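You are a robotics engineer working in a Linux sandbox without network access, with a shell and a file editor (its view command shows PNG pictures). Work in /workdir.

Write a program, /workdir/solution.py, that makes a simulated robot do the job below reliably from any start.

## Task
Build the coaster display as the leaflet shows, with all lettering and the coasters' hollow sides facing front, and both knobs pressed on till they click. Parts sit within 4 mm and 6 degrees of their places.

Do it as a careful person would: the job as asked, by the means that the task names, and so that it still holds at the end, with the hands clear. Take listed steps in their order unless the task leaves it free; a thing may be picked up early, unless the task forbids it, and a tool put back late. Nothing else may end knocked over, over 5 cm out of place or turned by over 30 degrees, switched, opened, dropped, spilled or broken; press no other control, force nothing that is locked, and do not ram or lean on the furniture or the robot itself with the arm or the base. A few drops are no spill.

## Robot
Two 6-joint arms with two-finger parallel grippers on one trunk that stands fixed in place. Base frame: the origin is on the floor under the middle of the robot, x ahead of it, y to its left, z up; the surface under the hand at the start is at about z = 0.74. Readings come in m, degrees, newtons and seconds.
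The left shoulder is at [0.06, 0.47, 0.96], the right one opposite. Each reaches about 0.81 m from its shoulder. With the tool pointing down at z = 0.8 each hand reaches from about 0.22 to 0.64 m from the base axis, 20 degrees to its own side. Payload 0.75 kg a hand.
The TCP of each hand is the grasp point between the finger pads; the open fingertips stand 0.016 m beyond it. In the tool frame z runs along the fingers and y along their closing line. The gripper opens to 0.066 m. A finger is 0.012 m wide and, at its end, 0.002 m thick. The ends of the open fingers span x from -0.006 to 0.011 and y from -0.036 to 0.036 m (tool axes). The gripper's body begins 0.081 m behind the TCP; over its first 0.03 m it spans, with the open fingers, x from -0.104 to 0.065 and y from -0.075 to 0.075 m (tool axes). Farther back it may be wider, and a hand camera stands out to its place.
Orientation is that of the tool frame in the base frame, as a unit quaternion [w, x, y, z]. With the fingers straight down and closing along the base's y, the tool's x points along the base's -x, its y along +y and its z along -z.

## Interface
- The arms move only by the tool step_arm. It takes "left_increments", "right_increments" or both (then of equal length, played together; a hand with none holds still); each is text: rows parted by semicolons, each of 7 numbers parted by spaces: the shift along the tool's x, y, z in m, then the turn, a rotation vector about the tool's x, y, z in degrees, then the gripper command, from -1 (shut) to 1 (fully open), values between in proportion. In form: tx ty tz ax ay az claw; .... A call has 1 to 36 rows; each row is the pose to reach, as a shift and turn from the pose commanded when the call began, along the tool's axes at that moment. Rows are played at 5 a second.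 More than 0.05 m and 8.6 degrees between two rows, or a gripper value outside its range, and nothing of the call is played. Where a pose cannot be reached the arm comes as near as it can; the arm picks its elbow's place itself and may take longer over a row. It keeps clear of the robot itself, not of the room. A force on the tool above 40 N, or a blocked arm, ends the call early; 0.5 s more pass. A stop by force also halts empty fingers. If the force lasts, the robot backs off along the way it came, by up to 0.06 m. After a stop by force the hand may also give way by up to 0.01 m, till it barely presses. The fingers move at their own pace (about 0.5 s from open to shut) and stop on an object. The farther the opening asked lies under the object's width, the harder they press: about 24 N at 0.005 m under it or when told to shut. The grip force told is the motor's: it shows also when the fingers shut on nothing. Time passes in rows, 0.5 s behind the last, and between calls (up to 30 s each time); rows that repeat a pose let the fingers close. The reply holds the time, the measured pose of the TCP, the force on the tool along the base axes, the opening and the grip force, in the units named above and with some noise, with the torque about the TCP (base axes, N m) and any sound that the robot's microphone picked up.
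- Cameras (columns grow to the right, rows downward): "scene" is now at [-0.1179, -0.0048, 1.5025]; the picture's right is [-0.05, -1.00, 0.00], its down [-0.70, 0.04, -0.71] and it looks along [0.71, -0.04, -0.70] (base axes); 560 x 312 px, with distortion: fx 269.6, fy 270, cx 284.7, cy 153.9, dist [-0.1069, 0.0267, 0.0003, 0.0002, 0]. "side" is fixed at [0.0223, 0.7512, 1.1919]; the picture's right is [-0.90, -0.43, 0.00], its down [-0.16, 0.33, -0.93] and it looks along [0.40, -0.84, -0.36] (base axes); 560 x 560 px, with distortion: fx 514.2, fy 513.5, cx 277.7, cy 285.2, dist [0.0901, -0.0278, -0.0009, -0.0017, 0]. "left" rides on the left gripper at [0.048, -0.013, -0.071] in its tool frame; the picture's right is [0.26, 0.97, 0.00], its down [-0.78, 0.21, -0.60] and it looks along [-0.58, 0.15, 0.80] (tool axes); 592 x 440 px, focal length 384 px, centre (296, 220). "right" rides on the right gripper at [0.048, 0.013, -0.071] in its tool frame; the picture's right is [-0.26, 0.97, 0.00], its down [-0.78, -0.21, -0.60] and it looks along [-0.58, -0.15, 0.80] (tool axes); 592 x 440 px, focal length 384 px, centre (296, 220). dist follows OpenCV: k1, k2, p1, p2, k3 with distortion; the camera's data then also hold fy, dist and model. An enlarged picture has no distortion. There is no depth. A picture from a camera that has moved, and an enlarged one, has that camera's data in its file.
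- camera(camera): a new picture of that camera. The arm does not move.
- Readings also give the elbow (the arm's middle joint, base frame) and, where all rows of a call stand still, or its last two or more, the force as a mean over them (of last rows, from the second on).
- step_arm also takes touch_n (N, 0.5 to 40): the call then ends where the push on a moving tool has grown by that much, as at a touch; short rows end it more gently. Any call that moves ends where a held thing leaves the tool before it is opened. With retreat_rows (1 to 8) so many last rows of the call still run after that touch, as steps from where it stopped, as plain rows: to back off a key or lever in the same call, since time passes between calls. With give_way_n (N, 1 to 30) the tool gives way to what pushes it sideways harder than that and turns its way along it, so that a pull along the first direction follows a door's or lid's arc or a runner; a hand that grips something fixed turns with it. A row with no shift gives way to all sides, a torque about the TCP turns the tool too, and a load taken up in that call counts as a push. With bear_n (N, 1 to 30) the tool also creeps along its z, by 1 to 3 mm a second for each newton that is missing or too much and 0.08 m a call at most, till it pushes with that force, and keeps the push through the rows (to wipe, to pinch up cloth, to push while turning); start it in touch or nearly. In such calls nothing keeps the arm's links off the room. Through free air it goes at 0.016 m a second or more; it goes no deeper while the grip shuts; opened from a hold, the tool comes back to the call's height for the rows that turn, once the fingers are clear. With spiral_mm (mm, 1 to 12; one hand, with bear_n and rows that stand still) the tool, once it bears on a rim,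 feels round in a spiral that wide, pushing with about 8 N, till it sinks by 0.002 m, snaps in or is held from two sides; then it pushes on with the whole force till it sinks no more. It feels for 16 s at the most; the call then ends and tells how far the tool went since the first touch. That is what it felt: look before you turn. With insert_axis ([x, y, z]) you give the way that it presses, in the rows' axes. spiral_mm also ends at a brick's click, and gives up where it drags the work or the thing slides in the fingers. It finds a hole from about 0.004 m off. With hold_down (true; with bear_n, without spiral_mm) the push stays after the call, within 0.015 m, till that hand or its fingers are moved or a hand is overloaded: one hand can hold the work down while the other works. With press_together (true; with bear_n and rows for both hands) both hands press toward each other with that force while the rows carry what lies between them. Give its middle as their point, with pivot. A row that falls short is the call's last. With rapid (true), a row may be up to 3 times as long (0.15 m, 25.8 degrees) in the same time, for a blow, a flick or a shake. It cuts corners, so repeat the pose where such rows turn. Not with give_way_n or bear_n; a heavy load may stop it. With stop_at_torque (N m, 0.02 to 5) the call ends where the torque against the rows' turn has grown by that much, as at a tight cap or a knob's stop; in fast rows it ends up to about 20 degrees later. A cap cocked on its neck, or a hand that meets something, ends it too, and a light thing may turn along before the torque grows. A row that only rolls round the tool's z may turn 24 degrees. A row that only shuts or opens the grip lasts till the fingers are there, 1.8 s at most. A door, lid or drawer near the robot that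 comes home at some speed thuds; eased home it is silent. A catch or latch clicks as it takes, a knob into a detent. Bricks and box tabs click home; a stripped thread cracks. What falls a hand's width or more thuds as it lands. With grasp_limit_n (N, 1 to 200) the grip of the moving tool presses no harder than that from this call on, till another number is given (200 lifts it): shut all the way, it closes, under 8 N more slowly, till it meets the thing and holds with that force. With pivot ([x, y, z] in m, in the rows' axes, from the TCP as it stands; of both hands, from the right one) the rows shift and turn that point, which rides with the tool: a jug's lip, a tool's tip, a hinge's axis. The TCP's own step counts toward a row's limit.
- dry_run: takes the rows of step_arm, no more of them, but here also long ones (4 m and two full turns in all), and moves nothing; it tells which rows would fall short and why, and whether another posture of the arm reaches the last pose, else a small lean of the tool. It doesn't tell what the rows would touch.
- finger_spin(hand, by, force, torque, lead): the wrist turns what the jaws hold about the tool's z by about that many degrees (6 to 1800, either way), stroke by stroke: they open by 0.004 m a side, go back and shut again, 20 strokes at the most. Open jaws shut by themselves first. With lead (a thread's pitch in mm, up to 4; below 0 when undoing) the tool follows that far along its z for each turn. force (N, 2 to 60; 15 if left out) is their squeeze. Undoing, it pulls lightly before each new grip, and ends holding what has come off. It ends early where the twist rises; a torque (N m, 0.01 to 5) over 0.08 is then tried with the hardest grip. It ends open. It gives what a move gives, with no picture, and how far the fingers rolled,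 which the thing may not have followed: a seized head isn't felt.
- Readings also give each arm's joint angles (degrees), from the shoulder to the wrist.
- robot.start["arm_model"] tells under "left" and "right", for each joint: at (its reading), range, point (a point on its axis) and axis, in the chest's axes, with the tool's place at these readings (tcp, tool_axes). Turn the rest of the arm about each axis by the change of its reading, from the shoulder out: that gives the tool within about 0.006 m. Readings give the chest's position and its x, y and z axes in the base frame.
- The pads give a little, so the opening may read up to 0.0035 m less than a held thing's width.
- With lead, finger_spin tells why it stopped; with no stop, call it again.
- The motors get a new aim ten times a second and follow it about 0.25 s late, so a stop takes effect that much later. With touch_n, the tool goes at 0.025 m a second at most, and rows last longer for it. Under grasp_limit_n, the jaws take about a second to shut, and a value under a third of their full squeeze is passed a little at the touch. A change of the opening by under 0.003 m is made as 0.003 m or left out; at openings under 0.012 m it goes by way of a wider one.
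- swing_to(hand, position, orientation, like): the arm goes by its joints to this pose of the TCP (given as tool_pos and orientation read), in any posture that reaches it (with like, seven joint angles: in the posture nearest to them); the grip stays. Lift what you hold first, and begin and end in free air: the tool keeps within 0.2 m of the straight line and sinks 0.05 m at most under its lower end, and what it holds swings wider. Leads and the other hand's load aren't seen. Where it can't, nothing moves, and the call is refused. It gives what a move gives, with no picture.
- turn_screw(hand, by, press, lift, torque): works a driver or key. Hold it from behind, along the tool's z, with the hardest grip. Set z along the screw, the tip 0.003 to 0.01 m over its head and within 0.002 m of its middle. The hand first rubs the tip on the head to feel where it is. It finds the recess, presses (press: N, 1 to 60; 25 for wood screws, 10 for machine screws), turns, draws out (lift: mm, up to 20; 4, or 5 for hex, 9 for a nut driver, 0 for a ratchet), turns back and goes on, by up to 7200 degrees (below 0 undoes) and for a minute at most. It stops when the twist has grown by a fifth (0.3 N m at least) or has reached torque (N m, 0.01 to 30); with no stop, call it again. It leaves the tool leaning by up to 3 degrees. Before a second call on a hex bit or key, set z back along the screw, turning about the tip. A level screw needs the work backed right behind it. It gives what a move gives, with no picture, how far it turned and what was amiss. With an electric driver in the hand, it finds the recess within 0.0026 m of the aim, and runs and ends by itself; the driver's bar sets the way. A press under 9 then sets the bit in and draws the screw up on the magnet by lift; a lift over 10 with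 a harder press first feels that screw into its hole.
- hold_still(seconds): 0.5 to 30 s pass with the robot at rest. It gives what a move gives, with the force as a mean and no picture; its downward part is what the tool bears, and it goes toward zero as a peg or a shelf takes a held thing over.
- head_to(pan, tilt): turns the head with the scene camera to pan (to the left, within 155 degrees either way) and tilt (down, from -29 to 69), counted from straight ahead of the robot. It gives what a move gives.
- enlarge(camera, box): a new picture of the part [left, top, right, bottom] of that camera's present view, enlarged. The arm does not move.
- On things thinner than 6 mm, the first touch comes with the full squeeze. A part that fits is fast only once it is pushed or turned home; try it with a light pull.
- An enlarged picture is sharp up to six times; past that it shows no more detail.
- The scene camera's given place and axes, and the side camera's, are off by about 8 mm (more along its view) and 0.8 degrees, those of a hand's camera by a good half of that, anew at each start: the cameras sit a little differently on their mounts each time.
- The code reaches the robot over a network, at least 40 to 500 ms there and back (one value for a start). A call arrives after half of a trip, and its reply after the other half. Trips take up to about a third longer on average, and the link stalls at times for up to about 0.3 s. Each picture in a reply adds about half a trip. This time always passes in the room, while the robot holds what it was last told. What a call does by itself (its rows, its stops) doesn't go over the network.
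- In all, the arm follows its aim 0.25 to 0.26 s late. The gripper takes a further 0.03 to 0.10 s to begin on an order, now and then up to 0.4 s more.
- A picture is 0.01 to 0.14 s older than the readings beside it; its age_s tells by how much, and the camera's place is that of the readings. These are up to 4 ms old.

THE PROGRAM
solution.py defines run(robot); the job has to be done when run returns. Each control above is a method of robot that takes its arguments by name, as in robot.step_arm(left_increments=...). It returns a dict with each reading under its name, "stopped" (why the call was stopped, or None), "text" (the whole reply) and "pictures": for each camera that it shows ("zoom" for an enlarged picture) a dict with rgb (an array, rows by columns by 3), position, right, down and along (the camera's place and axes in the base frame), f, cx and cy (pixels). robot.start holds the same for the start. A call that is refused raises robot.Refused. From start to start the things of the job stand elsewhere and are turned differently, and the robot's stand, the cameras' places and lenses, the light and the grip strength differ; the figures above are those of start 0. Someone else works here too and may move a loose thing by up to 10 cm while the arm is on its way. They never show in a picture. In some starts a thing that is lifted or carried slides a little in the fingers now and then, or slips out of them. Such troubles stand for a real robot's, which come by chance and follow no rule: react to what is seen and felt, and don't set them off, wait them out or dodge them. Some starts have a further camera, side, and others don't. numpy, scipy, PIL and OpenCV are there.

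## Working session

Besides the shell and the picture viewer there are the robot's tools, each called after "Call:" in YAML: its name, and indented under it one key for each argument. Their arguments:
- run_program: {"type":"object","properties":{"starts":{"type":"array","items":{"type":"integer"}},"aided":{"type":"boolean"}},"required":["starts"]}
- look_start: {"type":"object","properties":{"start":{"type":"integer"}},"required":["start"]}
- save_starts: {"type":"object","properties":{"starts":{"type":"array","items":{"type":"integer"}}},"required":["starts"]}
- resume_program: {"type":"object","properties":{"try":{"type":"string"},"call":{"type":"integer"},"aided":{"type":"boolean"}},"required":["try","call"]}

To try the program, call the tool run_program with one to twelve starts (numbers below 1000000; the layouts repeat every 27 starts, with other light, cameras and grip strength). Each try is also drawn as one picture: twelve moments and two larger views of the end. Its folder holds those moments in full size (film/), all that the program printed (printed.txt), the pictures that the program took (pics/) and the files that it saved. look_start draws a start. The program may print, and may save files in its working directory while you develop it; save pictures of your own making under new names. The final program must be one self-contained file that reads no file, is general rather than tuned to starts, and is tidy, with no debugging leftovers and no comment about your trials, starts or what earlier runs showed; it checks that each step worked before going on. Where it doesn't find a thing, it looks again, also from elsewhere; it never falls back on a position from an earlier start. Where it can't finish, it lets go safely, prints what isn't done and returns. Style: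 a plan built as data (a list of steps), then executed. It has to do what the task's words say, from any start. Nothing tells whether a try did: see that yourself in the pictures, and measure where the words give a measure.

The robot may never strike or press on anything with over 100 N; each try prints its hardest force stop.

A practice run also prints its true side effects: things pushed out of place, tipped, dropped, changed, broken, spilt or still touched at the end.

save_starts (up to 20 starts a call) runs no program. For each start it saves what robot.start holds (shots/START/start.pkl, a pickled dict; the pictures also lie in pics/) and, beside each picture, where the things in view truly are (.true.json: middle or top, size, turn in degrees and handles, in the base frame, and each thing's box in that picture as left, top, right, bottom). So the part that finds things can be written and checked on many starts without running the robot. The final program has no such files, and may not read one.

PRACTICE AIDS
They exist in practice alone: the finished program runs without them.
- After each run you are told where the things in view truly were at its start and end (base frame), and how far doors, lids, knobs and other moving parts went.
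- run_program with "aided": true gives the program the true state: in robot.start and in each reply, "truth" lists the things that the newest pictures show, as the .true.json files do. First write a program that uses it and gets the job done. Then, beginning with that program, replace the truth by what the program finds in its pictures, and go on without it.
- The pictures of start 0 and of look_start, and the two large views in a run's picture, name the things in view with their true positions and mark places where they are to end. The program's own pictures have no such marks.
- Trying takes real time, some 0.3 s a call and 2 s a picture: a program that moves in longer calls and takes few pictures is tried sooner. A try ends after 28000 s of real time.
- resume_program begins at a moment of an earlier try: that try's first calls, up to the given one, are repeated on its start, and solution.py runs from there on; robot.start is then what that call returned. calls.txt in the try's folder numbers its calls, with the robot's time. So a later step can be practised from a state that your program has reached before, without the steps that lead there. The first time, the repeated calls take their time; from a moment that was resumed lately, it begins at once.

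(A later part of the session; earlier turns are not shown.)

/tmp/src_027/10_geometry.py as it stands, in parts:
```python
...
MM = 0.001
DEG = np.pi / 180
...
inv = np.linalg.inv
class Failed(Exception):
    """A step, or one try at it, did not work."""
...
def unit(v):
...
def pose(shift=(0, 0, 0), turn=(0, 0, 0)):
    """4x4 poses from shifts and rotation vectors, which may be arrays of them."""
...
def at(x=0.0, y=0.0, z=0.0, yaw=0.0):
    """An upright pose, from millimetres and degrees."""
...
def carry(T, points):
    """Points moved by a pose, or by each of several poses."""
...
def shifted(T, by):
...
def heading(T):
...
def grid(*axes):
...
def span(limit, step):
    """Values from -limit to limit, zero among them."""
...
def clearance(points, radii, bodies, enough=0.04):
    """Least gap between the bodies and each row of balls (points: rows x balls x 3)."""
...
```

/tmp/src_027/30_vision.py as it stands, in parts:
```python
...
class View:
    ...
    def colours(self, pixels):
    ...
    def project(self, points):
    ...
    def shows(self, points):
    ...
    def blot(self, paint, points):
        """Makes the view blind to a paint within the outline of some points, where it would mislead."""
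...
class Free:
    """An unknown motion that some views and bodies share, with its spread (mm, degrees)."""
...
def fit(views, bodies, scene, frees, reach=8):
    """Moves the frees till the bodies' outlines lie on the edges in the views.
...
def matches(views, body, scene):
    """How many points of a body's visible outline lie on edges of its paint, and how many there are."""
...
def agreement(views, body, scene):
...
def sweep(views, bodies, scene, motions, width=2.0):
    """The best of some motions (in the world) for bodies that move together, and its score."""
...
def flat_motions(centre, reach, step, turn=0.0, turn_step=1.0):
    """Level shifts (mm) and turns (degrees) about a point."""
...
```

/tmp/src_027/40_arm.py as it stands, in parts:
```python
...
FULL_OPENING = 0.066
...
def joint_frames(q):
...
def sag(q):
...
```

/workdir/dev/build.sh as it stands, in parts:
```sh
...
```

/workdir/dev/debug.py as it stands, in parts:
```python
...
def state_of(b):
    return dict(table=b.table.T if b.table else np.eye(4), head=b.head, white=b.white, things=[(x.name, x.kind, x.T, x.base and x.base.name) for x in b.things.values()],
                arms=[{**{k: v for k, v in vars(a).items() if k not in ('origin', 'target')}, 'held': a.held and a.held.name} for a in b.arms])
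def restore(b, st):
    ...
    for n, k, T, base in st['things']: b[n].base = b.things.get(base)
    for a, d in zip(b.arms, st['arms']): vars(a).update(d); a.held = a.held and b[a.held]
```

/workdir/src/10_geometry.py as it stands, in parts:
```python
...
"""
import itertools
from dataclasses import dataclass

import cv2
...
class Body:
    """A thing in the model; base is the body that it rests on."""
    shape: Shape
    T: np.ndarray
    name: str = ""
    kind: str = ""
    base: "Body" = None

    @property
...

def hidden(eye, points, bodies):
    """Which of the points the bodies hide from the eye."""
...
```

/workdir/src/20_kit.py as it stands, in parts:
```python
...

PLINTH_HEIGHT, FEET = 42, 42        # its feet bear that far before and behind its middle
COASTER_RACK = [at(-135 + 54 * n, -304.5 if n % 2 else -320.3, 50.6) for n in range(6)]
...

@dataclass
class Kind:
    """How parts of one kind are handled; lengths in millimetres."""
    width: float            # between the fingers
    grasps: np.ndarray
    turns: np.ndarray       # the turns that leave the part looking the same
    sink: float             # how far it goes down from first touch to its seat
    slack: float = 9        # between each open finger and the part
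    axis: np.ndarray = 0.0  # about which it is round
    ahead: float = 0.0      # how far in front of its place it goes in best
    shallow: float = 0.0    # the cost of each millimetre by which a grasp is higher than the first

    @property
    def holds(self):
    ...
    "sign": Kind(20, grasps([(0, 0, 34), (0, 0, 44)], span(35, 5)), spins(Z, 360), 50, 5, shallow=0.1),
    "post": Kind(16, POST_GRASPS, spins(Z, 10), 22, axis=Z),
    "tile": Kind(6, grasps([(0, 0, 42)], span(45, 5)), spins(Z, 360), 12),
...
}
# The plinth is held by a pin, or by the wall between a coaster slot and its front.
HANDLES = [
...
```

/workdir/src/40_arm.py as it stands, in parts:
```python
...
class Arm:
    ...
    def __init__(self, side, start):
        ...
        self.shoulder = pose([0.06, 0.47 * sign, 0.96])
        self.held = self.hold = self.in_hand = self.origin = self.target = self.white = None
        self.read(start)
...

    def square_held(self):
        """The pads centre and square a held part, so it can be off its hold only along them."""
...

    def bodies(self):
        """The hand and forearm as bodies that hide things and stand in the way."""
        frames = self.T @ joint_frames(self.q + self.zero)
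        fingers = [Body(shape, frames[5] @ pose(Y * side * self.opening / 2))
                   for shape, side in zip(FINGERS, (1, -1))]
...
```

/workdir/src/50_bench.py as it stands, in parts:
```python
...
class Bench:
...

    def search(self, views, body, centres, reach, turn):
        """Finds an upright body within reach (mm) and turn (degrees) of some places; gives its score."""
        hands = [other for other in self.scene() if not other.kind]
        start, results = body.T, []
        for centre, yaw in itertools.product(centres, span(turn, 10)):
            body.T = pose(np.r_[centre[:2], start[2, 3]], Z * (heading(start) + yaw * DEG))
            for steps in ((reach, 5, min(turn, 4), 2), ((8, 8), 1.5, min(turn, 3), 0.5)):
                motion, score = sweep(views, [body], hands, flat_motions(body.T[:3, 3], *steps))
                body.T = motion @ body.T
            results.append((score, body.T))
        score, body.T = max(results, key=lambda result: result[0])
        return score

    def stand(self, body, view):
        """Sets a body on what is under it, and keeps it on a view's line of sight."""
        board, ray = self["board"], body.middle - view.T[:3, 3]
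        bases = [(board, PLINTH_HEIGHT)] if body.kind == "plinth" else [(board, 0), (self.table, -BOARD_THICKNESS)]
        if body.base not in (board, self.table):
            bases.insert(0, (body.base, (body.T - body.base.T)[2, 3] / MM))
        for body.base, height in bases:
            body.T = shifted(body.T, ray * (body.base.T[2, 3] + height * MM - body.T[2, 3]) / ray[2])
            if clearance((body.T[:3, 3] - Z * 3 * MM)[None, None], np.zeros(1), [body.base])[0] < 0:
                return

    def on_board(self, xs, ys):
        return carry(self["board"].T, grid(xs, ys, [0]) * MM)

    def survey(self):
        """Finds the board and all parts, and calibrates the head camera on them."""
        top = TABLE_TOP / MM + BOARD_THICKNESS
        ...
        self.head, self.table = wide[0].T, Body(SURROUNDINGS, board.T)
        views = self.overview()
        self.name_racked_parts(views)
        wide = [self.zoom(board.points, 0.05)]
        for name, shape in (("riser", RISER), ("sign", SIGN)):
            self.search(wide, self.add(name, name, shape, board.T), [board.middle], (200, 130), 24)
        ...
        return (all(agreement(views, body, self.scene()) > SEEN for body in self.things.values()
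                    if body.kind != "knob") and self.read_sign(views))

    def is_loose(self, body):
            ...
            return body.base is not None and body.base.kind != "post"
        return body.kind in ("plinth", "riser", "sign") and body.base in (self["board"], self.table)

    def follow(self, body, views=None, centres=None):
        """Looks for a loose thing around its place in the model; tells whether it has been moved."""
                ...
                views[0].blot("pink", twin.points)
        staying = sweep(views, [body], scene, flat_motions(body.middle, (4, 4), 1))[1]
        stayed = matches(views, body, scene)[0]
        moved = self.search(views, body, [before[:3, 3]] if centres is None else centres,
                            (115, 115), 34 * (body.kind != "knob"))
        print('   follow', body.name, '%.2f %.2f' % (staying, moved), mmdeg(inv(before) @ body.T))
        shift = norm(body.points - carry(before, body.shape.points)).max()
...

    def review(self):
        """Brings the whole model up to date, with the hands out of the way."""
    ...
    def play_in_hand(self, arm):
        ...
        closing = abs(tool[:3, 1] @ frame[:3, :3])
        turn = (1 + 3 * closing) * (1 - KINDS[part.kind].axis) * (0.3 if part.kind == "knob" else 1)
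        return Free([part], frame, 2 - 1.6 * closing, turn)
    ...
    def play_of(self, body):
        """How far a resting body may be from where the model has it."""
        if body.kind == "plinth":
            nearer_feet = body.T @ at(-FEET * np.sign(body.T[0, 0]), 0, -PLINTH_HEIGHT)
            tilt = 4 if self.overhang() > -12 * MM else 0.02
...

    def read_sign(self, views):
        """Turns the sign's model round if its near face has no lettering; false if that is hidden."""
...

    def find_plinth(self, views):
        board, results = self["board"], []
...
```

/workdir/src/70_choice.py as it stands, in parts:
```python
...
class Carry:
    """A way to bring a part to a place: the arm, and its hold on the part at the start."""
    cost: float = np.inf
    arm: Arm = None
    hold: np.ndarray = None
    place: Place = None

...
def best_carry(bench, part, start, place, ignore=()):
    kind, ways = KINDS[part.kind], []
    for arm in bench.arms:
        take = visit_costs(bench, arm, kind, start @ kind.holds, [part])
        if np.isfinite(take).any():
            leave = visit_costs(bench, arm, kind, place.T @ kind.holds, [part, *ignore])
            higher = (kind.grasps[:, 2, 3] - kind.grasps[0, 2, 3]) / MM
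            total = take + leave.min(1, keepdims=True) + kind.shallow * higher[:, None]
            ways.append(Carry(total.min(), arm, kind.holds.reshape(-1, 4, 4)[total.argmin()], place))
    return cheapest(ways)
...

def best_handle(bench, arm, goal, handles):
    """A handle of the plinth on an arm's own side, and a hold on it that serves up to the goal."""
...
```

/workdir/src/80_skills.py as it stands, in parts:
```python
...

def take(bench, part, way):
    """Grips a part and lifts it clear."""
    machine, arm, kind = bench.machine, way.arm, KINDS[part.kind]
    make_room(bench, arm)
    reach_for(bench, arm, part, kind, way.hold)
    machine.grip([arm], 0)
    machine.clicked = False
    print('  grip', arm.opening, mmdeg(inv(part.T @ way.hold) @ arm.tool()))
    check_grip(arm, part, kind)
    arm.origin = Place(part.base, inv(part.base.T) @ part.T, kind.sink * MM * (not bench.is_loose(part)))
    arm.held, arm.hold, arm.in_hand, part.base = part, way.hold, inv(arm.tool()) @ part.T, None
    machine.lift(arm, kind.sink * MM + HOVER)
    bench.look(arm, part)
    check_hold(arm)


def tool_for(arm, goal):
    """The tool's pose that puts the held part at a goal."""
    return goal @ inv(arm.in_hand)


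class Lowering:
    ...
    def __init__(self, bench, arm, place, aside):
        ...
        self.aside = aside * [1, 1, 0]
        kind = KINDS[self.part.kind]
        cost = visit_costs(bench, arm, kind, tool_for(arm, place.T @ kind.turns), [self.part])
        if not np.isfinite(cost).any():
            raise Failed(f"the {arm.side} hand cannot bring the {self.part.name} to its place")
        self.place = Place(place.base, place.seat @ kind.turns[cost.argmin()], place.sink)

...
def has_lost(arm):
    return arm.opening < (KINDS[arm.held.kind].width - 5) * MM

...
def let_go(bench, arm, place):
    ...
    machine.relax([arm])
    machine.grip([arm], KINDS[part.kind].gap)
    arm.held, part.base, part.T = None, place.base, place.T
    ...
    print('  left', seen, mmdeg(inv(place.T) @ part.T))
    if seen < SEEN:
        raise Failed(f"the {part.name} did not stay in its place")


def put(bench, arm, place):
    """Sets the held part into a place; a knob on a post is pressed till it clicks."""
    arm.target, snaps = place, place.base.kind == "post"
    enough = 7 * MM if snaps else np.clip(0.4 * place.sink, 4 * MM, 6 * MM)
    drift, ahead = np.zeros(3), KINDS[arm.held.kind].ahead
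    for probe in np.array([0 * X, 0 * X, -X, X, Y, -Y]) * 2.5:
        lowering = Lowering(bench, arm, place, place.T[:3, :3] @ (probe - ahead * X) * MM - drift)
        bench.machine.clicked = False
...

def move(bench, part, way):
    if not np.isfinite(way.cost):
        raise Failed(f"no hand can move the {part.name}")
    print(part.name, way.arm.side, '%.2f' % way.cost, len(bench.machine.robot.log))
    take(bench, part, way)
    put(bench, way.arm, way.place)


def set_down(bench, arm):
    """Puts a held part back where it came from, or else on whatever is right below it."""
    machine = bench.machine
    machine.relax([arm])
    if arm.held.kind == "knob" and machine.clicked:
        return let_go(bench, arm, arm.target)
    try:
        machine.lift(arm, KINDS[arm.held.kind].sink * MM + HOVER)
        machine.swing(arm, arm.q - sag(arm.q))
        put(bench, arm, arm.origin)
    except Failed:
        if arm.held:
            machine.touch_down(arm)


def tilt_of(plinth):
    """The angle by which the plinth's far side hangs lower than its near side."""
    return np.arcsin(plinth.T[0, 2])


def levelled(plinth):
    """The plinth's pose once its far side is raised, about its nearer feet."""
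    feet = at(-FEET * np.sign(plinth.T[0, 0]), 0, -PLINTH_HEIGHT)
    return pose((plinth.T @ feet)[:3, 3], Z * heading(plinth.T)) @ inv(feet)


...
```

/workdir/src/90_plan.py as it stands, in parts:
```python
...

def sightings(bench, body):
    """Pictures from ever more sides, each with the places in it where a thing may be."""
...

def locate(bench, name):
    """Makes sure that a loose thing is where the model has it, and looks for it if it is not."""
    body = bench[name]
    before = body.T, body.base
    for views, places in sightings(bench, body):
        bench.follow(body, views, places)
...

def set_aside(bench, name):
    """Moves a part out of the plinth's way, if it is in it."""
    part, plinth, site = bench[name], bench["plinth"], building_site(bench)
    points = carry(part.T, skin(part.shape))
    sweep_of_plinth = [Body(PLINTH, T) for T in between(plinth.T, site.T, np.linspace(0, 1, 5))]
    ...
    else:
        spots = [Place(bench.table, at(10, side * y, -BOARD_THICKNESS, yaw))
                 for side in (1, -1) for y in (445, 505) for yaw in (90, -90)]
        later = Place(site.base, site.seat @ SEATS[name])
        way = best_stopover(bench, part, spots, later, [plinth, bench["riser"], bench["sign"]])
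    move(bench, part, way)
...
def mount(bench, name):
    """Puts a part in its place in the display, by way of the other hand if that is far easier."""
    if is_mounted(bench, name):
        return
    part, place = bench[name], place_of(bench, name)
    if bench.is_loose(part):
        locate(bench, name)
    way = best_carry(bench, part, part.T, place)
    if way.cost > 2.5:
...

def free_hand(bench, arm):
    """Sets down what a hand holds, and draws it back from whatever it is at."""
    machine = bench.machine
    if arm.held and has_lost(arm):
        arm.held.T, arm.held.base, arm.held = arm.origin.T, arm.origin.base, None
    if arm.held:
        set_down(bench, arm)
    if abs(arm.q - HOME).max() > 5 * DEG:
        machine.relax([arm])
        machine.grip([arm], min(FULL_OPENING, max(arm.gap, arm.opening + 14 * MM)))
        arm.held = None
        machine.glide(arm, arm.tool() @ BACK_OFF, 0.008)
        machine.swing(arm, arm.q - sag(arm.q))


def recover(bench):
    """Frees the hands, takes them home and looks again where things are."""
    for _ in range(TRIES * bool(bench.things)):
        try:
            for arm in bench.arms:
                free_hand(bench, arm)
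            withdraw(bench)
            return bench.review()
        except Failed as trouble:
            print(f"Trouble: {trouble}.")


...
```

```bash
cd /workdir; python - <<'E'
exec(open('/workdir/dev/ed.py').read())
# geometry
sub('10','import itertools\nfrom dataclasses','import itertools\nfrom contextlib import suppress\nfrom dataclasses')
sub('10','''    """A thing in the model; base is the body that it rests on."""
    shape: Shape
    T: np.ndarray
    name: str = ""
    kind: str = ""
    base: "Body" = None
''','''    """A thing in the model."""
    shape: Shape
    T: np.ndarray
    name: str = ""
    kind: str = ""
    base: "Body" = None         # what it rests on; none while it is held or lost
    origin: "Place" = None      # where it was last taken from
    target: "Place" = None      # where it was last brought

    @property
    def upright(self):
        return self.T[2, 2] > 0.9
''')
sub('10','''def hidden(eye''','''@dataclass
class Place:
    """A pose on a base, and how deep (m) a part goes in to get there."""
    base: Body
    seat: np.ndarray
    sink: float = 0.0

    @property
    def T(self):
        return self.base.T @ self.seat


def hidden(eye''')
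cut('70','@dataclass\nclass Place','@dataclass\nclass Carry')
# kit
sub('20','''    shallow: float = 0.0 ''','''    lying: float = 0.0      # by how much less deep it is gripped when it lies
    shallow: float = 0.0 ''')
sub('20','spins(Z, 10), 22, axis=Z)','spins(Z, 10), 22, axis=Z, lying=11)')
sub('20','''# The plinth is held by a pin''','''# How a fallen part may rest: its roll about y, and how far it may have turned (degrees).
STANCES = {"riser": ((0, 90), (90, 90)), "sign": ((0, 90), (90, 90)),
           "post": ((90, 180),), "knob": ((0, 0), (90, 180))}
# Points on the face of each bar that tells it from the opposite one: the lettering, the slots.
MARKED_FACES = {"sign": grid([-10], span(110, 1), np.arange(12, 29)) * MM,
                "riser": grid(span(14, 2), span(150, 2), [45]) * MM}
# The plinth is held by a pin''')
open('/workdir/src/20_kit.py','a').write('''

def shared_grasp(bar, roll):
    """How a bar is held beside its middle, with room for a second hand; roll picks the face."""
    frame = pose(bar.shape.middle, Y * roll)
    holds = np.vstack([grasps([(0, 24 * side, 13)], np.array([-15, -25, -35]) * side) for side in (1, -1)])
    return Kind(np.ptp(carry(inv(frame), bar.shape.points)[:, 0]) / MM, frame @ holds, spins(Z, 360), 0, 7)
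''')
# arm
sub('40','self.held = self.hold = self.in_hand = self.origin = self.target = self.white = None','self.held = self.kind = self.hold = self.in_hand = self.white = None')
sub('40','''    def bodies(self):
        """The hand and forearm as bodies that hide things and stand in the way."""
        frames = self.T @ joint_frames(self.q + self.zero)
''','''    def bodies(self, q=None):
        """The hand and forearm as bodies that hide things and stand in the way."""
        frames = self.T @ joint_frames((self.q if q is None else q) + self.zero)
''')
sub('40','''    def square_held(self):''','''    def clasp(self, part, kind, hold):
        """Notes that the fingers have closed on a part."""
        self.held, self.kind, self.hold, self.in_hand = part, kind, hold, inv(self.tool()) @ part.T

    def square_held(self):''')
# bench
cut('50','    def search(self','    def on_board','''    def search(self, views, body, centres, reach, turn):
        """Finds a body within reach (mm) and turn (degrees) of some places; gives its score."""
        hands = [other for other in self.scene() if not other.kind]
        if body.upright:
            body.T = pose(body.T[:3, 3], Z * heading(body.T))
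        start, results = shifted(body.T, -body.middle * [1, 1, 0]), []
        for centre, yaw in itertools.product(centres, span(turn, 10)):
            body.T = pose(centre * [1, 1, 0], Z * yaw * DEG) @ start
            for steps in ((reach, 5, min(turn, 4), 2), ((8, 8), 1.5, min(turn, 3), 0.5)):
                motion, score = sweep(views, [body], hands, flat_motions(body.middle, *steps))
                body.T = motion @ body.T
            results.append((score, body.T))
        score, body.T = max(results, key=lambda result: result[0])
        return score

    def stand(self, body, view):
        """Sets a body on what is under it, and keeps it on a view's line of sight."""
        board, ray = self["board"], body.middle - view.T[:3, 3]
        levels = [(board, board.T[2, 3] + FOOT_HEIGHT * MM * (body.kind == "plinth"))]
        if body.base not in (board, self.table):
            levels.insert(0, (body.base, body.points[:, 2].min()))
        if body.kind != "plinth":
            levels.append((self.table, board.T[2, 3] - BOARD_THICKNESS * MM))
        for body.base, level in levels:
            body.T = shifted(body.T, ray * (level - body.points[:, 2].min()) / ray[2])
            if clearance(np.array([[[*body.middle[:2], level - 3 * MM]]]), np.zeros(1), [body.base])[0] < 0:
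                return

''')
sub('20','''PLINTH_HEIGHT, FEET = 42, 42        # its feet bear that far before and behind its middle''','''PLINTH_HEIGHT, FOOT_HEIGHT = 42, 10
FEET = 42           # the plinth's feet bear that far before and behind its middle''')
sub('50','and self.read_sign(views))','and self.read_marks(self["sign"], views, Z))')
sub('50','''        return body.kind in ("plinth", "riser", "sign") and body.base in (self["board"], self.table)
''','''        return body.base in (self["board"], self.table) and (
            body.kind in ("plinth", "riser", "sign") or not body.upright)
''')
cut('50','    def follow(self','        staying = ','''    def blot_twin(self, body, views):
        """Keeps the other knob or post from being taken for this one."""
        for twin, view in itertools.product(self.things.values(), views):
            if twin.shape is body.shape and twin is not body and view.shows(twin.points).any():
                view.blot(body.shape.paint[0], twin.points)

    def follow(self, body, views=None):
        """Looks for a loose thing around its place in the model; tells whether it has been moved."""
        before, base, riders = body.T, body.base, self.pile(body)[1:]
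        views = views or [self.zoom(body.points, 0.12)]
        scene = self.scene()
        self.blot_twin(body, views)
''')
sub('50','''        moved = self.search(views, body, [before[:3, 3]] if centres is None else centres,
                            (115, 115), 34 * (body.kind != "knob"))
''','''        turn = 0 if body.kind == "knob" and body.upright else 34
        moved = self.search(views, body, [body.middle], (115, 115), turn)
''')
sub('50','''    def review(self):''','''    def find(self, part, views, point):
        """Finds a lost part near a point, however it lies; tells whether the views show it."""
        before, scene, options = part.T, self.scene(), []
        self.blot_twin(part, views)
        for place in filter(None, (part.origin, part.target)):
            part.T = place.T
            fit(views, [part], scene, [self.play_of(part)])
            options.append((1.1 * matches(views, part, scene)[0], part.T, place.base))
        for (roll, turn), view in itertools.product(STANCES.get(part.kind, ()), views):
            part.T = pose(turn=Z * np.arctan2(-before[0, 1], before[1, 1])) @ pose(turn=Y * roll * DEG)
            part.T = shifted(part.T, Z * (self["board"].T[2, 3] - part.points[:, 2].min()))
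            self.search([view], part, [point], (180, 130), turn)
            ray = part.middle - view.T[:3, 3]
            rises = pose(np.outer(np.arange(-12, 60, 2) * MM / ray[2], ray))
            part.T = sweep(views, [part], scene, rises)[0] @ part.T
            for reach in (14, 6):
                fit(views, [part], scene, [Free([part], pose(part.middle), 8, 5)], reach)
            options.append((matches(views, part, scene)[0], part.T, self.table))
        print('   find', part.name, [(round(o[0]), round(o[1][2, 2], 1)) for o in options])
        good, part.T, part.base = max(options, key=lambda option: option[0], default=(0, before, None))
        print('   found', matches(views, part, scene), mmdeg(part.T))
        if good > max(30, SEEN * matches(views, part, scene)[1]) and (
                part.kind not in MARKED_FACES or self.read_marks(part, views, Y)):
            return True
        part.T, part.base = before, None
        return False

    def review(self):''')
sub('50','''        if body.kind == "plinth":
            nearer_feet''','''        if not body.upright or body.base is None:
            return Free([body], pose(body.middle), (5, 5, 2), 2)
        if body.kind == "plinth":
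            nearer_feet''')
sub('50','KINDS[part.kind].axis','arm.kind.axis')
cut('50','    def read_sign','    def find_plinth','''    def read_marks(self, bar, views, axis):
        """Turns a bar's model over about an axis if its marks show on the wrong side; false if hidden."""
        marked, middle = MARKED_FACES[bar.kind], bar.shape.middle
        poses, vote = (bar.T, bar.T @ pose(middle, axis * np.pi) @ pose(-middle)), 0
        for view, (T, sense) in itertools.product(views, zip(poses, (1, -1))):
            face, eye = carry(T, marked), view.T[:3, 3]
            facing = unit(face.mean(0) - bar.middle) @ unit(eye - bar.middle)
            seen = face[view.shows(face) & ~hidden(eye, face, self.scene())]
            if len(seen) > 0.15 * len(face) and facing > 0.2:
                dark, light = np.percentile(view.colours(view.project(seen)[0][None])[0].min(1), (15, 90))
                vote += sense * np.sign(light - 2.3 * dark - 0.03) * facing * len(seen) / len(face)
                print('  marks', sense, '%.2f %.2f %.2f %.2f' % (dark, light, facing, len(seen) / len(face)))
        bar.T = poses[int(vote < 0)]
        return abs(vote) > 0.07

''')
# choice
sub('70','''    """A way to bring a part to a place: the arm, and its hold on the part at the start."""
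    cost: float = np.inf
    arm: Arm = None
''','''    """A way to bring a part to a place: the arm, and its hold on the part at the start."""
    cost: float = np.inf
    arm: Arm = None
    kind: Kind = None
''')
sub('70','''    kind, ways = KINDS[part.kind], []
    for arm in bench.arms:
        take = visit_costs(bench, arm, kind, start @ kind.holds, [part])
        if np.isfinite(take).any():
            leave = visit_costs(bench, arm, kind, place.T @ kind.holds, [part, *ignore])
''','''    kind, ways = KINDS[part.kind], []
    holds = kind.holds @ at(z=-kind.lying * (start[2, 2] < 0.9))
    for arm in bench.arms:
        take = visit_costs(bench, arm, kind, start @ holds, [part])
        if np.isfinite(take).any():
            leave = visit_costs(bench, arm, kind, place.T @ holds, [part, *ignore])
''')
sub('70','Carry(total.min(), arm, kind.holds.reshape','Carry(total.min(), arm, kind, holds.reshape')
sub('70','''def best_handle(''','''def best_pick(bench, part, kind):
    """The easiest way to take a part up, wherever it goes then."""
    holds = kind.holds.reshape(-1, 4, 4)
    costs = {arm: visit_costs(bench, arm, kind, part.T @ holds, [part]) for arm in bench.arms}
    return cheapest(Carry(cost.min(), arm, kind, holds[cost.argmin()]) for arm, cost in costs.items())


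def best_meeting(bench, giver, taker, kind):
    """Joint angles that offer the held bar to the other hand, and that hand's hold on it."""
    random, holds = np.random.default_rng(2), kind.holds.reshape(-1, 4, 4)
    tools = pose(random.uniform([0.38, -0.15, 1.0], [0.55, 0.15, 1.14], (40000, 3)),
                 Rotation.from_quat(random.normal(size=(40000, 4))).as_rotvec())
    tools = tools[(strain(giver, tools) < 4) & (abs((tools @ giver.in_hand)[:, 2, 1]) < 0.4)]
    offers = giver.solve(tools)
    takes = (tools @ giver.in_hand)[:, None] @ holds
    cost = strain(giver, tools)[:, None] + strain(taker, np.array([takes, takes @ BACK_OFF])).max(0)
    cost[Space(bench, giver).gaps(offers) < 0.035] = np.inf
    for offer, hold in zip(*np.unravel_index(cost.argsort(axis=None)[:np.isfinite(cost).sum()], cost.shape)):
        q = taker.solve(np.array([takes[offer, hold], takes[offer, hold] @ BACK_OFF]))
        around = Space(bench, taker, [giver.held], kind.gap, alone=True)
        around.obstacles += giver.bodies(offers[offer])
        if around.gaps(q).min() > 15 * MM and abs(q[0] - q[1]).max() < 30 * DEG:
            print('  meeting', cost[offer, hold], around.gaps(q), offers[offer] / DEG, q[0] / DEG)
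            return offers[offer], holds[hold]
    raise Failed(f"the hands cannot pass the {giver.held.name} between them")


def best_handle(''')
# skills
cut('80','def take(','def tool_for','''def take(bench, part, way):
    """Grips a part and lifts it clear."""
    machine, arm, kind = bench.machine, way.arm, way.kind
    if not np.isfinite(way.cost):
        raise Failed(f"no hand can move the {part.name}")
    print(part.name, way.arm.side, '%.2f' % way.cost, len(bench.machine.robot.log))
    make_room(bench, arm)
    reach_for(bench, arm, part, kind, way.hold)
    machine.grip([arm], 0)
    machine.clicked = False
    print('  grip', arm.opening, mmdeg(inv(part.T @ way.hold) @ arm.tool()))
    part.origin = Place(part.base, inv(part.base.T) @ part.T, kind.sink * MM * (not bench.is_loose(part)))
    part.base = None
    check_grip(arm, part, kind)
    arm.clasp(part, kind, way.hold)
    machine.lift(arm, kind.sink * MM + HOVER)
    bench.look(arm, part)
    check_hold(arm)


''')
sub('80','''        kind = KINDS[self.part.kind]
        cost = visit_costs(bench, arm, kind, tool_for(arm, place.T @ kind.turns), [self.part])
''','''        cost = visit_costs(bench, arm, arm.kind, tool_for(arm, place.T @ arm.kind.turns), [self.part])
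''')
sub('80','place.seat @ kind.turns[cost','place.seat @ arm.kind.turns[cost')
sub('80','(KINDS[arm.held.kind].width - 5)','(arm.kind.width - 5)')
sub('80','KINDS[part.kind].gap)','arm.kind.gap)')
sub('80','''    if seen < SEEN:
        raise''','''    if seen < SEEN:
        part.base = None
        raise''')
sub('80','arm.target, snaps','arm.held.target, snaps')
sub('80','drift, ahead = np.zeros(3), KINDS[arm.held.kind].ahead','drift = np.zeros(3)')
sub('80','(probe - ahead * X)','(probe - arm.kind.ahead * X)')
cut('80','def move(','def set_down','''def move(bench, part, way):
    take(bench, part, way)
    put(bench, way.arm, way.place)


def hand_over(bench, giver):
    """Passes the held bar to the other hand, which takes it from above and is returned."""
    machine, bar = bench.machine, giver.held
    taker, kind = next(arm for arm in bench.arms if arm is not giver), shared_grasp(bar, 0)
    offer, hold = best_meeting(bench, giver, taker, kind)
    travel(bench, giver, offer)
    bench.look(giver, bar)
    check_hold(giver)
    giver.held = None
    try:
        reach_for(bench, taker, bar, kind, hold)
        machine.grip([taker], 0)
        print('  grip', taker.opening, mmdeg(inv(bar.T @ hold) @ taker.tool()))
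        check_grip(taker, bar, kind)
    except Failed:
        free_hand(bench, taker)
        giver.held = bar
        raise
    taker.clasp(bar, kind, hold)
    machine.grip([giver], giver.kind.gap + 6 * MM)
    machine.glide(giver, giver.tool() @ BACK_OFF, 0.008)
    make_room(bench, taker)
    bench.look(taker, bar)
    check_hold(taker)
    return taker


''')
sub('80','let_go(bench, arm, arm.target)','let_go(bench, arm, arm.held.target)')
sub('80','KINDS[arm.held.kind].sink * MM + HOVER','arm.kind.sink * MM + HOVER')
sub('80','put(bench, arm, arm.origin)','put(bench, arm, arm.held.origin)')
sub('80','''def tilt_of(plinth):''','''def free_hand(bench, arm):
    """Sets down what a hand holds, and draws it back from whatever it is at."""
    machine = bench.machine
    if arm.held and not has_lost(arm):
        set_down(bench, arm)
    if arm.held:
        lost, arm.held = arm.held, None
        lost.T = arm.tool() @ arm.in_hand
        lost.T = shifted(lost.T, Z * (TABLE_TOP - lost.points[:, 2].min()))
    if abs(arm.q - HOME).max() > 5 * DEG:
        machine.relax([arm])
        machine.grip([arm], min(FULL_OPENING, max(arm.gap, arm.opening + 14 * MM)))
        with suppress(Failed):
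            machine.glide(arm, arm.tool() @ BACK_OFF, 0.008)
        machine.swing(arm, arm.q - sag(arm.q))


def tilt_of(plinth):''')
# plan
cut('90','def free_hand','def recover')
cut('90','def sightings','def set_aside','''def views_of(bench, point):
    """Pictures of a place from three sides and from the head."""
    arm, views = bench.arms[int(point[1] < 0)], []
    make_room(bench, arm)
    for q in viewpoints(bench, arm, point, 3):
        travel(bench, arm, q)
        views.append(bench.hand_view(arm))
    travel(bench, arm, HOME)
    return views + [bench.zoom(point[None], 0.25)]


def locate(bench, name):
    """Makes sure that a loose part is where the model has it, and hunts for it if it is not."""
    part = bench[name]
    if bench.is_loose(part):
        views = [bench.zoom(part.points, 0.12)]
        bench.follow(part, views)
        if agreement(views, part, bench.scene()) < SEEN:
            part.origin, part.base = Place(part.base, inv(part.base.T) @ part.T), None
    points = (part.middle, *bench.on_board([0], (220, 440, 0, -220, -440)))
    if part.base is None and not any(bench.find(part, views_of(bench, point), point) for point in points):
        raise Failed(f"the {name} is nowhere to be seen")
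    if part.kind in MARKED_FACES and not part.upright:
        set_upright(bench, part)


def parking_places(bench):
    """Places for a bar on the table, beside the board."""
    return [Place(bench.table, at(10, side * y, -BOARD_THICKNESS, yaw))
            for side in (1, -1) for y in (445, 505) for yaw in (90, -90)]


def set_upright(bench, bar):
    """Picks up a bar that has fallen over, turns it from hand to hand, and parks it."""
    roll = np.round(np.arctan2(bar.T[2, 0], bar.T[2, 2]) / (90 * DEG)) * 90 * DEG
    way = best_pick(bench, bar, shared_grasp(bar, roll))
    take(bench, bar, way)
    arm = hand_over(bench, way.arm)
    costs = [(visit_costs(bench, arm, arm.kind, tool_for(arm, spot.T)[None], [bar])[0], spot)
             for spot in parking_places(bench) if is_free(bench, bar, spot)]
    put(bench, arm, min(costs, key=lambda option: option[0], default=(0, bar.origin))[1])


''')
sub('90','''    part, plinth, site = bench[name], bench["plinth"], building_site(bench)
''','''    locate(bench, name)
    part, plinth, site = bench[name], bench["plinth"], building_site(bench)
''')
sub('90','''        spots = [Place(bench.table, at(10, side * y, -BOARD_THICKNESS, yaw))
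                 for side in (1, -1) for y in (445, 505) for yaw in (90, -90)]
''','')
sub('90','best_stopover(bench, part, spots, later,','best_stopover(bench, part, parking_places(bench), later,')
sub('90','''    if is_mounted(bench, name):
        return
    part, place = bench[name], place_of(bench, name)
    if bench.is_loose(part):
        locate(bench, name)
''','''    locate(bench, name)
    if is_mounted(bench, name):
        return
    part, place = bench[name], place_of(bench, name)
''')
sub('90','''    """Frees the hands, takes them home and looks again where things are."""
    for _ in range(TRIES * bool(bench.things)):
        try:
            for arm in bench.arms:
                free_hand(bench, arm)
            withdraw(bench)
            return bench.review()
        except Failed as trouble:
            print(f"Trouble: {trouble}.")
''','''    """Frees the hands, takes them home and looks again where things are; tells whether it has."""
    for _ in range(TRIES):
        try:
            for arm in bench.arms:
                free_hand(bench, arm)
            if bench.things:
                withdraw(bench)
                bench.review()
            return True
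        except Failed as trouble:
            print(f"Trouble: {trouble}.")
    return False
''')
sub('90','''            recover(bench)
    return False''','''            if not recover(bench):
                break
    return False''')
sub('50','''        views = self.overview()
        self.adjust(views, [], 8)
        return views
''','''        self.adjust(self.overview(), [], 8)
''')
E
sed -i "s/if k not in ('origin', 'target')/if k != 'kind'/; s/vars(a).update(d); a.held = a.held and b\[a.held\]/vars(a).update(d); a.held = a.held and b[a.held]; a.kind = a.held and KINDS[a.held.kind]/" dev/debug.py
dev/build.sh debug t3; cat dev/bench.py dev/surv.py; cat dev/all.txt | wc -w
```

```text
2171 solution.py
exec(open('/workdir/dev/replay.py').read())
from multiprocessing import Pool
import os
real=print
NAMES={'plinth':'plinth','riser':'riser','sign':'header','post':'sign post','knob':'knob'}
def err(b,part,truth):
    key=NAMES.get(part.kind) or (part.name.split()[0]+(' display' if part.kind=='coaster' else ' price'))
    P=[t for t in truth if 'plinth' in t['name']]; C=[np.array(t['centre']) for t in truth if key in t['name']]
    if not P or not C: return None
    pm=(b['plinth'].T@at(z=-14))[:3,3]
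    return min(((part.middle-pm)-(c-P[0]['centre']) for c in C),key=norm)/MM
def one(run):
    global print
    at_look(run,0); R,S=_cache[run]; out=[]; chain=None; sl=[]
    print=lambda *a: sl.append(a)
    for n in range(len(S)):
        d=pickle.loads(S[n][0])['arms'][S[n][2]=='right']
        if not d['held']: chain=None; continue
        if KINDSEL and not any(k in S[n][3] for k in KINDSEL): continue
        b,arm,part,a,k=at_look(run,n)
        if chain is not None: arm.in_hand=chain; arm.looks=looks
        else: arm.looks=0
        sl.clear(); b.scene(); prev=arm.in_hand
        r=b.look(arm,part,*a,**k); chain=arm.in_hand; looks=arm.looks
        truth=[t for j in (R.i-1,) for t in R.log[j][2].get('truth',[])]
        e=err(b,part,truth) if a else None
        out.append((run,n,part.name,part.kind,r,e,bool(sl),mmdeg(inv(prev)@chain),bool(a) and abs((part.T-b['plinth'].T)[1,3])<.2))
    return out
KINDSEL=os.environ.get('K','').split()
with Pool(2) as p: O=[o for l in p.map(one,sys.argv[1:],1) for o in l]
pickle.dump(O,open('/workdir/dev/bench.pkl','wb'))
for kind in ('riser','sign','post','tile','coaster','knob'):
    L=[o for o in O if o[3]==kind]; E=np.array([o[5] for o in L if o[5] is not None and o[8]])
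    if len(E): real('%-8s n=%d agree med %.2f p10 %.2f slides %d mean'%(kind,len(L),np.median([o[4] for o in L]),np.percentile([o[4] for o in L],10),sum(o[6] for o in L)),E.mean(0),'sd',E.std(0),'max',abs(E).max(0))
for o in O:
    if (o[6] and (norm(o[7][:3])>2.5 or norm(o[7][3:])>4)) or (o[5] is not None and o[8] and abs(o[5]).max()>float(os.environ.get('T',3.2))): real(o[0],o[1],o[2],'%.2f'%o[4],'err',o[5] if o[5] is None else o[5].round(1),'SLIDE'*o[6],o[7].round(1))
exec(open('/workdir/dev/replay.py').read())
for run in sys.argv[1:]:
    R=Replay(run); b=Bench(Machine(R)); V=[]
    oz=Bench.zoom
    def z(s,*a,**k): V.append(oz(s,*a,**k)); return V[-1]
    Bench.zoom=z
    try: find_things(b)
    except Exception as e: print('EXC',repr(e))
    Bench.zoom=oz
    T=[r['truth'] for n,k,r in R.log[:R.i] if r.get('truth')]
    print(run,truth_error(b,max(T,key=len),['plinth','riser','sign','knob 1','knob 2']) if T else '',[int(np.degrees(heading(b[n].T))) for n in ('plinth','sign')], 'tilt %.1f'%np.degrees(np.arccos(b['plinth'].T[2,2])), [b[n].base.name for n in ('knob 1','knob 2')])
sheet("/workdir/dev/a.png",[overlay(v,b.things.values(),b.scene(),2) for v in (V[7],V[2],V[5],V[6])],2)
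9
```

```bash
cd /workdir; python - <<'E'
exec(open('/workdir/dev/ed.py').read())
sub('80','''        free_hand(bench, taker)
        giver.held = bar
''','''        giver.held = bar
        free_hand(bench, taker)
''')
sub('50','''            part.T = place.T
            fit(views, [part], scene, [self.play_of(part)])
            options.append((1.1 * matches(views, part, scene)[0], part.T, place.base))''','''            part.T, part.base = place.T, place.base
            fit(views, [part], scene, [self.play_of(part)])
            options.append((1.1 * matches(views, part, scene)[0], part.T, part.base))''')
E
ls runs | tail -32 | tr '\n' ' '; (python dev/surv.py 027_start56 027_start74 027_start77 027_start80 026_start73 026_start60 | grep -v survey | cut -c1-200) 
```

```text
020_start3 021_start14 021_start21 021_start26 021_start4 021_start7 021_start8 023_start41 023_start48 024_start59 024_start68 025_start64 025_start70 025_start76 025_start78 026_start60 026_start63 026_start65 026_start66 026_start72 026_start73 026_start74 026_start80 027_start56 027_start61 027_start67 027_start69 027_start71 027_start74 027_start77 027_start79 027_start80   marks 1 0.16 0.96 0.51 1.00
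027_start56 riser(0 0 0) sign(1 -1 0) plinth(1 0 5) knob1(0 -1 0) knob2(0 -1 1) [0, 0] tilt 0.0 ['board', 'board']
  marks 1 0.17 0.19 0.50 0.34
  marks 1 0.16 0.19 0.50 1.00
  marks 1 0.12 0.14 0.50 0.27
  marks 1 0.18 0.20 0.50 0.20
027_start74 riser(0 0 1) sign(0 0 0) plinth(0 -1 5) knob1(2 -0 0) knob2(2 -0 0) [0, 179] tilt 0.0 ['board', 'board']
  marks 1 0.16 0.19 0.49 1.00
027_start77 riser(0 1 0) sign(-0 -0 0) plinth(1 1 5) knob1(-3 0 0) knob2(-3 0 0) [0, 170] tilt 0.0 ['board', 'board']
  marks 1 0.19 1.09 0.57 1.00
027_start80 riser(0 1 1) sign(1 1 0) plinth(1 1 5) knob1(3 0 0) knob2(3 0 0) [178, 1] tilt 0.0 ['board', 'board']
  marks 1 0.16 0.18 0.53 1.00
  marks 1 0.16 0.18 0.53 0.21
026_start73 riser(0 1 0) sign(0 0 0) plinth(0 1 5) knob1(0 1 0) knob2(1 0 0) [0, -169] tilt 0.0 ['board', 'board']
  marks 1 0.15 0.17 0.54 1.00
  marks 1 0.15 0.17 0.54 0.27
026_start60 riser(1 0 0) sign(1 0 0) plinth(1 1 5) knob1(0 0 0) knob2(0 1 0) [-1, -178] tilt 0.0 ['board', 'board']
```

```bash
cd /workdir; cat > /tmp/t.py <<'E'
exec(open('/workdir/dev/fake.py').read())
b=fake(2)
for name in ('sign','riser'):
  for roll in (90,180,270):
    for xy,yaw in (((.44,-.47),90),((.45,.5),70),((.52,-.15),10)):
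      bar=b[name]; old=bar.T
      bar.T=pose([*xy,0],Z*yaw*DEG)@pose(turn=Y*roll*DEG); bar.T=shifted(bar.T,Z*(.74+.009*(abs(xy[1])<.4)-bar.points[:,2].min())); bar.base=b.table
      r=np.round(np.arctan2(bar.T[2, 0], bar.T[2, 2]) / (90 * DEG)) * 90 * DEG
      way=best_pick(b,bar,shared_grasp(bar,r))
      print(name,roll,xy,'%.2f'%way.cost,way.arm.side,way.kind.width,end=' ')
      if np.isfinite(way.cost):
        g=way.arm; g.q=g.solve(bar.T@way.hold); g.opening=way.kind.width*MM; g.clasp(bar,way.kind,way.hold); t=[a for a in b.arms if a is not g][0]
        t0=time.time()
        try: best_meeting(b,g,t,shared_grasp(bar,0))
        except Failed as e: print(e,time.time()-t0)
        g.held=None; g.q=HOME.copy()
      else: print()
      bar.T=old
E
time python /tmp/t.py | cut -c1-220
```

```text
sign 90 (0.44, -0.47) 0.42 right 40.00000000000001   meeting 0.5288250143970077 [0.02 0.04] [27.51 21.36 72.72 52.03 90.47  1.35] [-67.31  28.86  59.83  15.99  46.96 107.79]
sign 90 (0.45, 0.5) 0.49 left 40.00000000000001   meeting 0.5664387957774829 [0.02 0.04] [-45.27  18.79  70.17 -19.71  67.11 151.08] [39.41 25.11 83.3  76.91 46.86 24.89]
sign 90 (0.52, -0.15) inf left 40.00000000000001 
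sign 180 (0.44, -0.47) 0.02 right 20.000000000000004   meeting 1.4080667223478815 [0.02 0.04] [25.88 21.53 90.86 73.24 51.77 27.29] [ -42.4    41.86   83.45 -136.81   60.9    13.22]
sign 180 (0.45, 0.5) 0.02 left 20.000000000000004   meeting 1.410656254979273 [0.02 0.04] [-45.83  33.48  59.94 -58.01  37.58 -56.94] [ 22.79  14.44 112.27 116.68  73.56  -5.96]
sign 180 (0.52, -0.15) inf left 20.000000000000004 
sign 270 (0.44, -0.47) 0.42 right 40.00000000000001   meeting 0.546972148896549 [0.02 0.04] [  50.36   19.47   65.84   21.21   53.04 -149.76] [-35.63  13.8   79.99 -48.81  55.21 -41.94]
sign 270 (0.45, 0.5) 0.40 left 40.00000000000001   meeting 0.5375330784262394 [0.02 0.04] [-57.96  32.68  65.43 -22.76  29.61 -68.13] [ 27.05   4.93 103.53  47.02  64.72 137.56]
sign 270 (0.52, -0.15) inf left 40.00000000000001 
riser 90 (0.44, -0.47) 0.02 right 45.000000000000014   meeting 0.4818415754418358 [0.02 0.04] [31.46 31.84 67.05 54.38 84.98 16.61] [-57.09  24.29  71.18 -14.33  45.78 -65.07]
riser 90 (0.45, 0.5) 0.02 left 45.000000000000014   meeting 0.5313766737111891 [0.02 0.04] [ -31.55   27.78   74.86  -49.81   81.84 -128.07] [ 59.99  21.4   83.08 -20.42  27.68 120.48]
riser 90 (0.52, -0.15) inf left 45.000000000000014 
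riser 180 (0.44, -0.47) 0.02 right 40.00000000000001   meeting 1.4080667223478815 [0.02 0.04] [25.88 21.53 90.86 73.24 51.77 27.29] [ -42.4    41.86   83.45 -136.81   60.9    13.22]
riser 180 (0.45, 0.5) 0.02 left 40.00000000000001   meeting 1.410656254979273 [0.02 0.04] [-45.83  33.48  59.94 -58.01  37.58 -56.94] [ 22.79  14.44 112.27 116.68  73.56  -5.96]
riser 180 (0.52, -0.15) inf left 40.00000000000001 
riser 270 (0.44, -0.47) 0.02 right 45.000000000000014   meeting 0.528385818764468 [0.02 0.04] [  57.56   35.48   59.2    15.25   43.17 -148.27] [-23.72  19.39  89.66 -57.62  72.09   0.4 ]
riser 270 (0.45, 0.5) 0.02 left 45.000000000000014   meeting 0.47592240451350887 [0.02 0.04] [-50.65  24.02  71.05 -38.53  41.34 -66.85] [34.98 16.13 74.43 40.73 84.66  5.8 ]
riser 270 (0.52, -0.15) inf left 45.000000000000014 
real	0m35.140s
user	0m42.650s
sys	0m5.372s
```

```bash
cd /workdir; cat > dev/t4.py <<'E'
# own test drops: lets a part fall once, to exercise the recovery
def inject(robot, names):
    rng = np.random.default_rng(int(abs(robot.start['left_tool_pos'][1]) * 1e4)); todo = list(names); old_put, old_find = put, Bench.find
    def my_put(bench, arm, place):
        part = arm.held
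        if part.name not in todo or (part.kind in ('post', 'knob') and place.base.kind not in ('plinth', 'post')): return old_put(bench, arm, place)
        todo.remove(part.name)
        for _ in range(400):
            if part.kind in ('riser', 'sign'):
                spots = [s for s in parking_places(bench) if is_free(bench, part, s)]
                T = shifted(spots[rng.integers(len(spots))].T, Z * rng.uniform(.05, .2)) @ pose(turn=[0, rng.uniform(-50, 50) * DEG, rng.uniform(-15, 15) * DEG])
            else:
                T = bench['board'].T @ at(rng.uniform(20, 90), rng.uniform(-150, 150), rng.uniform(40, 90), rng.uniform(-180, 180)) @ pose(turn=X * rng.uniform(20, 60) * DEG)
            q = arm.solve(tool_for(arm, T))
            if strain(arm, tool_for(arm, T)) < 2 and Space(bench, arm).gaps(q[None])[0] > .03: break
        travel(bench, arm, q)
        bench.machine.grip([arm], .066); bench.machine.grip([arm], 0)
        raise Failed('TEST drop of ' + part.name)
    def my_find(self, part, views, point):
        r = old_find(self, part, views, point)
        key = KEYS.get(part.kind)
        print('   truth', truth_error(self, self.machine.robot.truth, [part.name]), [(t['centre'], t['yaw'], t['tilt']) for t in self.machine.robot.truth if key in t['name']])
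        N[0] += 1; sheet('find%d.jpg' % N[0], [overlay(v, [part], self.scene(), 1) for v in views], 4)
        pickle.dump((state_of(self), part.name, views, point), open('find%d.pkl' % N[0], 'wb')) if 0 else None
        return r
    N = [0]; globals()['put'] = my_put; Bench.find = my_find
_run = run
def run(robot):
    inject(robot, ['sign', 'riser', 'post 1', 'knob 2'])
    _run(robot)
E
dev/build.sh debug t3 t4
```

```text
2201 solution.py
```

Call:
run_program:
  starts: [107,83]
  aided: true

```text
start 107: the program ran to its end; ended at 2198 s after 1262 calls; force stops 0; side effects: none; picture: runs/028_start107/film.png
truly, at the start (base frame, m): terrazzo display plinth middle [0.574, -0.046, 0.777], turned 88.0 degrees; slotted oak riser middle [0.462, -0.131, 0.771], turned 93.0 degrees; purple display coaster middle [0.488, -0.376, 0.8], turned -89.0 degrees; blue display coaster middle [0.65, -0.356, 0.8], turned -89.0 degrees; green display coaster middle [0.38, -0.379, 0.8], turned -89.0 degrees; yellow display coaster middle [0.542, -0.359, 0.8], turned -89.0 degrees; orange display coaster middle [0.434, -0.361, 0.8], turned -89.0 degrees; red display coaster middle [0.596, -0.373, 0.8], turned -89.0 degrees; sign post middle [0.614, 0.288, 0.852], turned -89.0 degrees; sign post middle [0.615, 0.218, 0.852], turned -89.0 degrees; header sign middle [0.387, -0.058, 0.769], turned -89.0 degrees; black price tile middle [0.434, 0.248, 0.774], turned -89.0 degrees; white price tile middle [0.374, 0.247, 0.774], turned -89.0 degrees; post knob middle [0.531, 0.332, 0.762], turned 139.0 degrees; post knob middle [0.533, 0.225, 0.762], turned -35.0 degrees; coaster display work board middle [0.507, -0.055, 0.753], turned -89.0 degrees
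truly, at the end (base frame, m): terrazzo display plinth middle [0.411, -0.025, 0.777], turned 91.0 degrees; slotted oak riser middle [0.374, -0.024, 0.813], turned 91.0 degrees; purple display coaster middle [0.375, -0.133, 0.868], turned 91.0 degrees; blue display coaster middle [0.374, -0.022, 0.868], turned 91.0 degrees; green display coaster middle [0.373, 0.084, 0.868], turned 91.0 degrees; yellow display coaster middle [0.424, -0.133, 0.823], turned 91.0 degrees; orange display coaster middle [0.424, -0.022, 0.823], turned 91.0 degrees; red display coaster middle [0.421, 0.084, 0.823], turned 91.0 degrees; sign post middle [0.372, 0.155, 0.871], turned -131.0 degrees; sign post middle [0.376, -0.205, 0.871], turned 112.0 degrees; header sign middle [0.375, -0.025, 0.943], turned 91.0 degrees; black price tile middle [0.46, -0.076, 0.8], turned 90.0 degrees; white price tile middle [0.459, 0.029, 0.8], turned 91.0 degrees; post knob middle [0.565, 0.058, 0.762], turned -7.0 degrees; post knob middle [0.376, -0.205, 0.977], turned 138.0 degrees
Trouble: TEST drop of riser. 95 | Trouble: the left hand cannot bring the riser to its place. 160 | Trouble: TEST drop of sign. 313 | Trouble: TEST drop of post 1. 539 | Trouble: TEST drop of knob 2. 1205 | Trouble: no hand can move the knob 2. 1227 | Trouble: no hand can move the knob 2. 1239 | Trouble: no hand can move the knob 2. 1251 | UNDONE mount ('knob 2',)

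start 83: the program ran to its end; ended at 1331 s after 685 calls; force stops 0; side effects: none; picture: runs/028_start83/film.png
truly, at the start (base frame, m): terrazzo display plinth middle [0.501, 0.001, 0.777], turned -89.0 degrees; slotted oak riser middle [0.376, -0.001, 0.771], turned -89.0 degrees; purple display coaster middle [0.394, -0.321, 0.8], turned -89.0 degrees; blue display coaster middle [0.556, -0.302, 0.8], turned -89.0 degrees; green display coaster middle [0.286, -0.323, 0.8], turned -89.0 degrees; yellow display coaster middle [0.448, -0.304, 0.8], turned -89.0 degrees; orange display coaster middle [0.34, -0.306, 0.8], turned -89.0 degrees; red display coaster middle [0.502, -0.319, 0.8], turned -89.0 degrees; sign post middle [0.525, 0.342, 0.852], turned -89.0 degrees; sign post middle [0.526, 0.272, 0.852], turned -89.0 degrees; header sign middle [0.296, -0.002, 0.769], turned -89.0 degrees; black price tile middle [0.346, 0.303, 0.774], turned -89.0 degrees; white price tile middle [0.286, 0.302, 0.774], turned -89.0 degrees; post knob middle [0.435, 0.34, 0.762], turned -89.0 degrees; post knob middle [0.418, 0.241, 0.762], turned -166.0 degrees; coaster display work board middle [0.416, 0.0, 0.753], turned -89.0 degrees
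truly, at the end (base frame, m): terrazzo display plinth middle [0.358, 0.01, 0.777], turned -88.0 degrees; slotted oak riser middle [0.395, 0.011, 0.813], turned 92.0 degrees; purple display coaster middle [0.393, -0.321, 0.8], turned -89.0 degrees; blue display coaster middle [0.555, -0.302, 0.8], turned -89.0 degrees; green display coaster middle [0.285, -0.322, 0.8], turned -89.0 degrees; yellow display coaster middle [0.447, -0.304, 0.8], turned -89.0 degrees; orange display coaster middle [0.339, -0.305, 0.8], turned -89.0 degrees; red display coaster middle [0.501, -0.319, 0.8], turned -89.0 degrees; sign post middle [0.524, 0.342, 0.852], turned -89.0 degrees; sign post middle [0.496, 0.253, 0.858], turned -62.0 degrees; header sign middle [0.418, 0.514, 0.76], turned 3.0 degrees; black price tile middle [0.345, 0.304, 0.774], turned -89.0 degrees; white price tile middle [0.285, 0.303, 0.774], turned -89.0 degrees; post knob middle [0.434, 0.34, 0.762], turned -89.0 degrees; post knob middle [0.417, 0.241, 0.762], turned -166.0 degrees
Trouble: the riser is not where it was. 76 | Trouble: TEST drop of riser. 117 | Trouble: TEST drop of sign. 225 | Trouble: the move was stopped: stopped in row 5 (right hand): the held thing left the tool | Trouble: the move was stopped: stopped in row 5 (left hand): the held thing left the tool; | Trouble: the post 1 slipped out of the fingers. 597 | Trouble: no hand can move the post 1. 641 | Trouble: no hand can move the post 1. 656 | Trouble: no hand can move the post 1. 671 | UNDONE mount ('post 1', 'post 2')
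```

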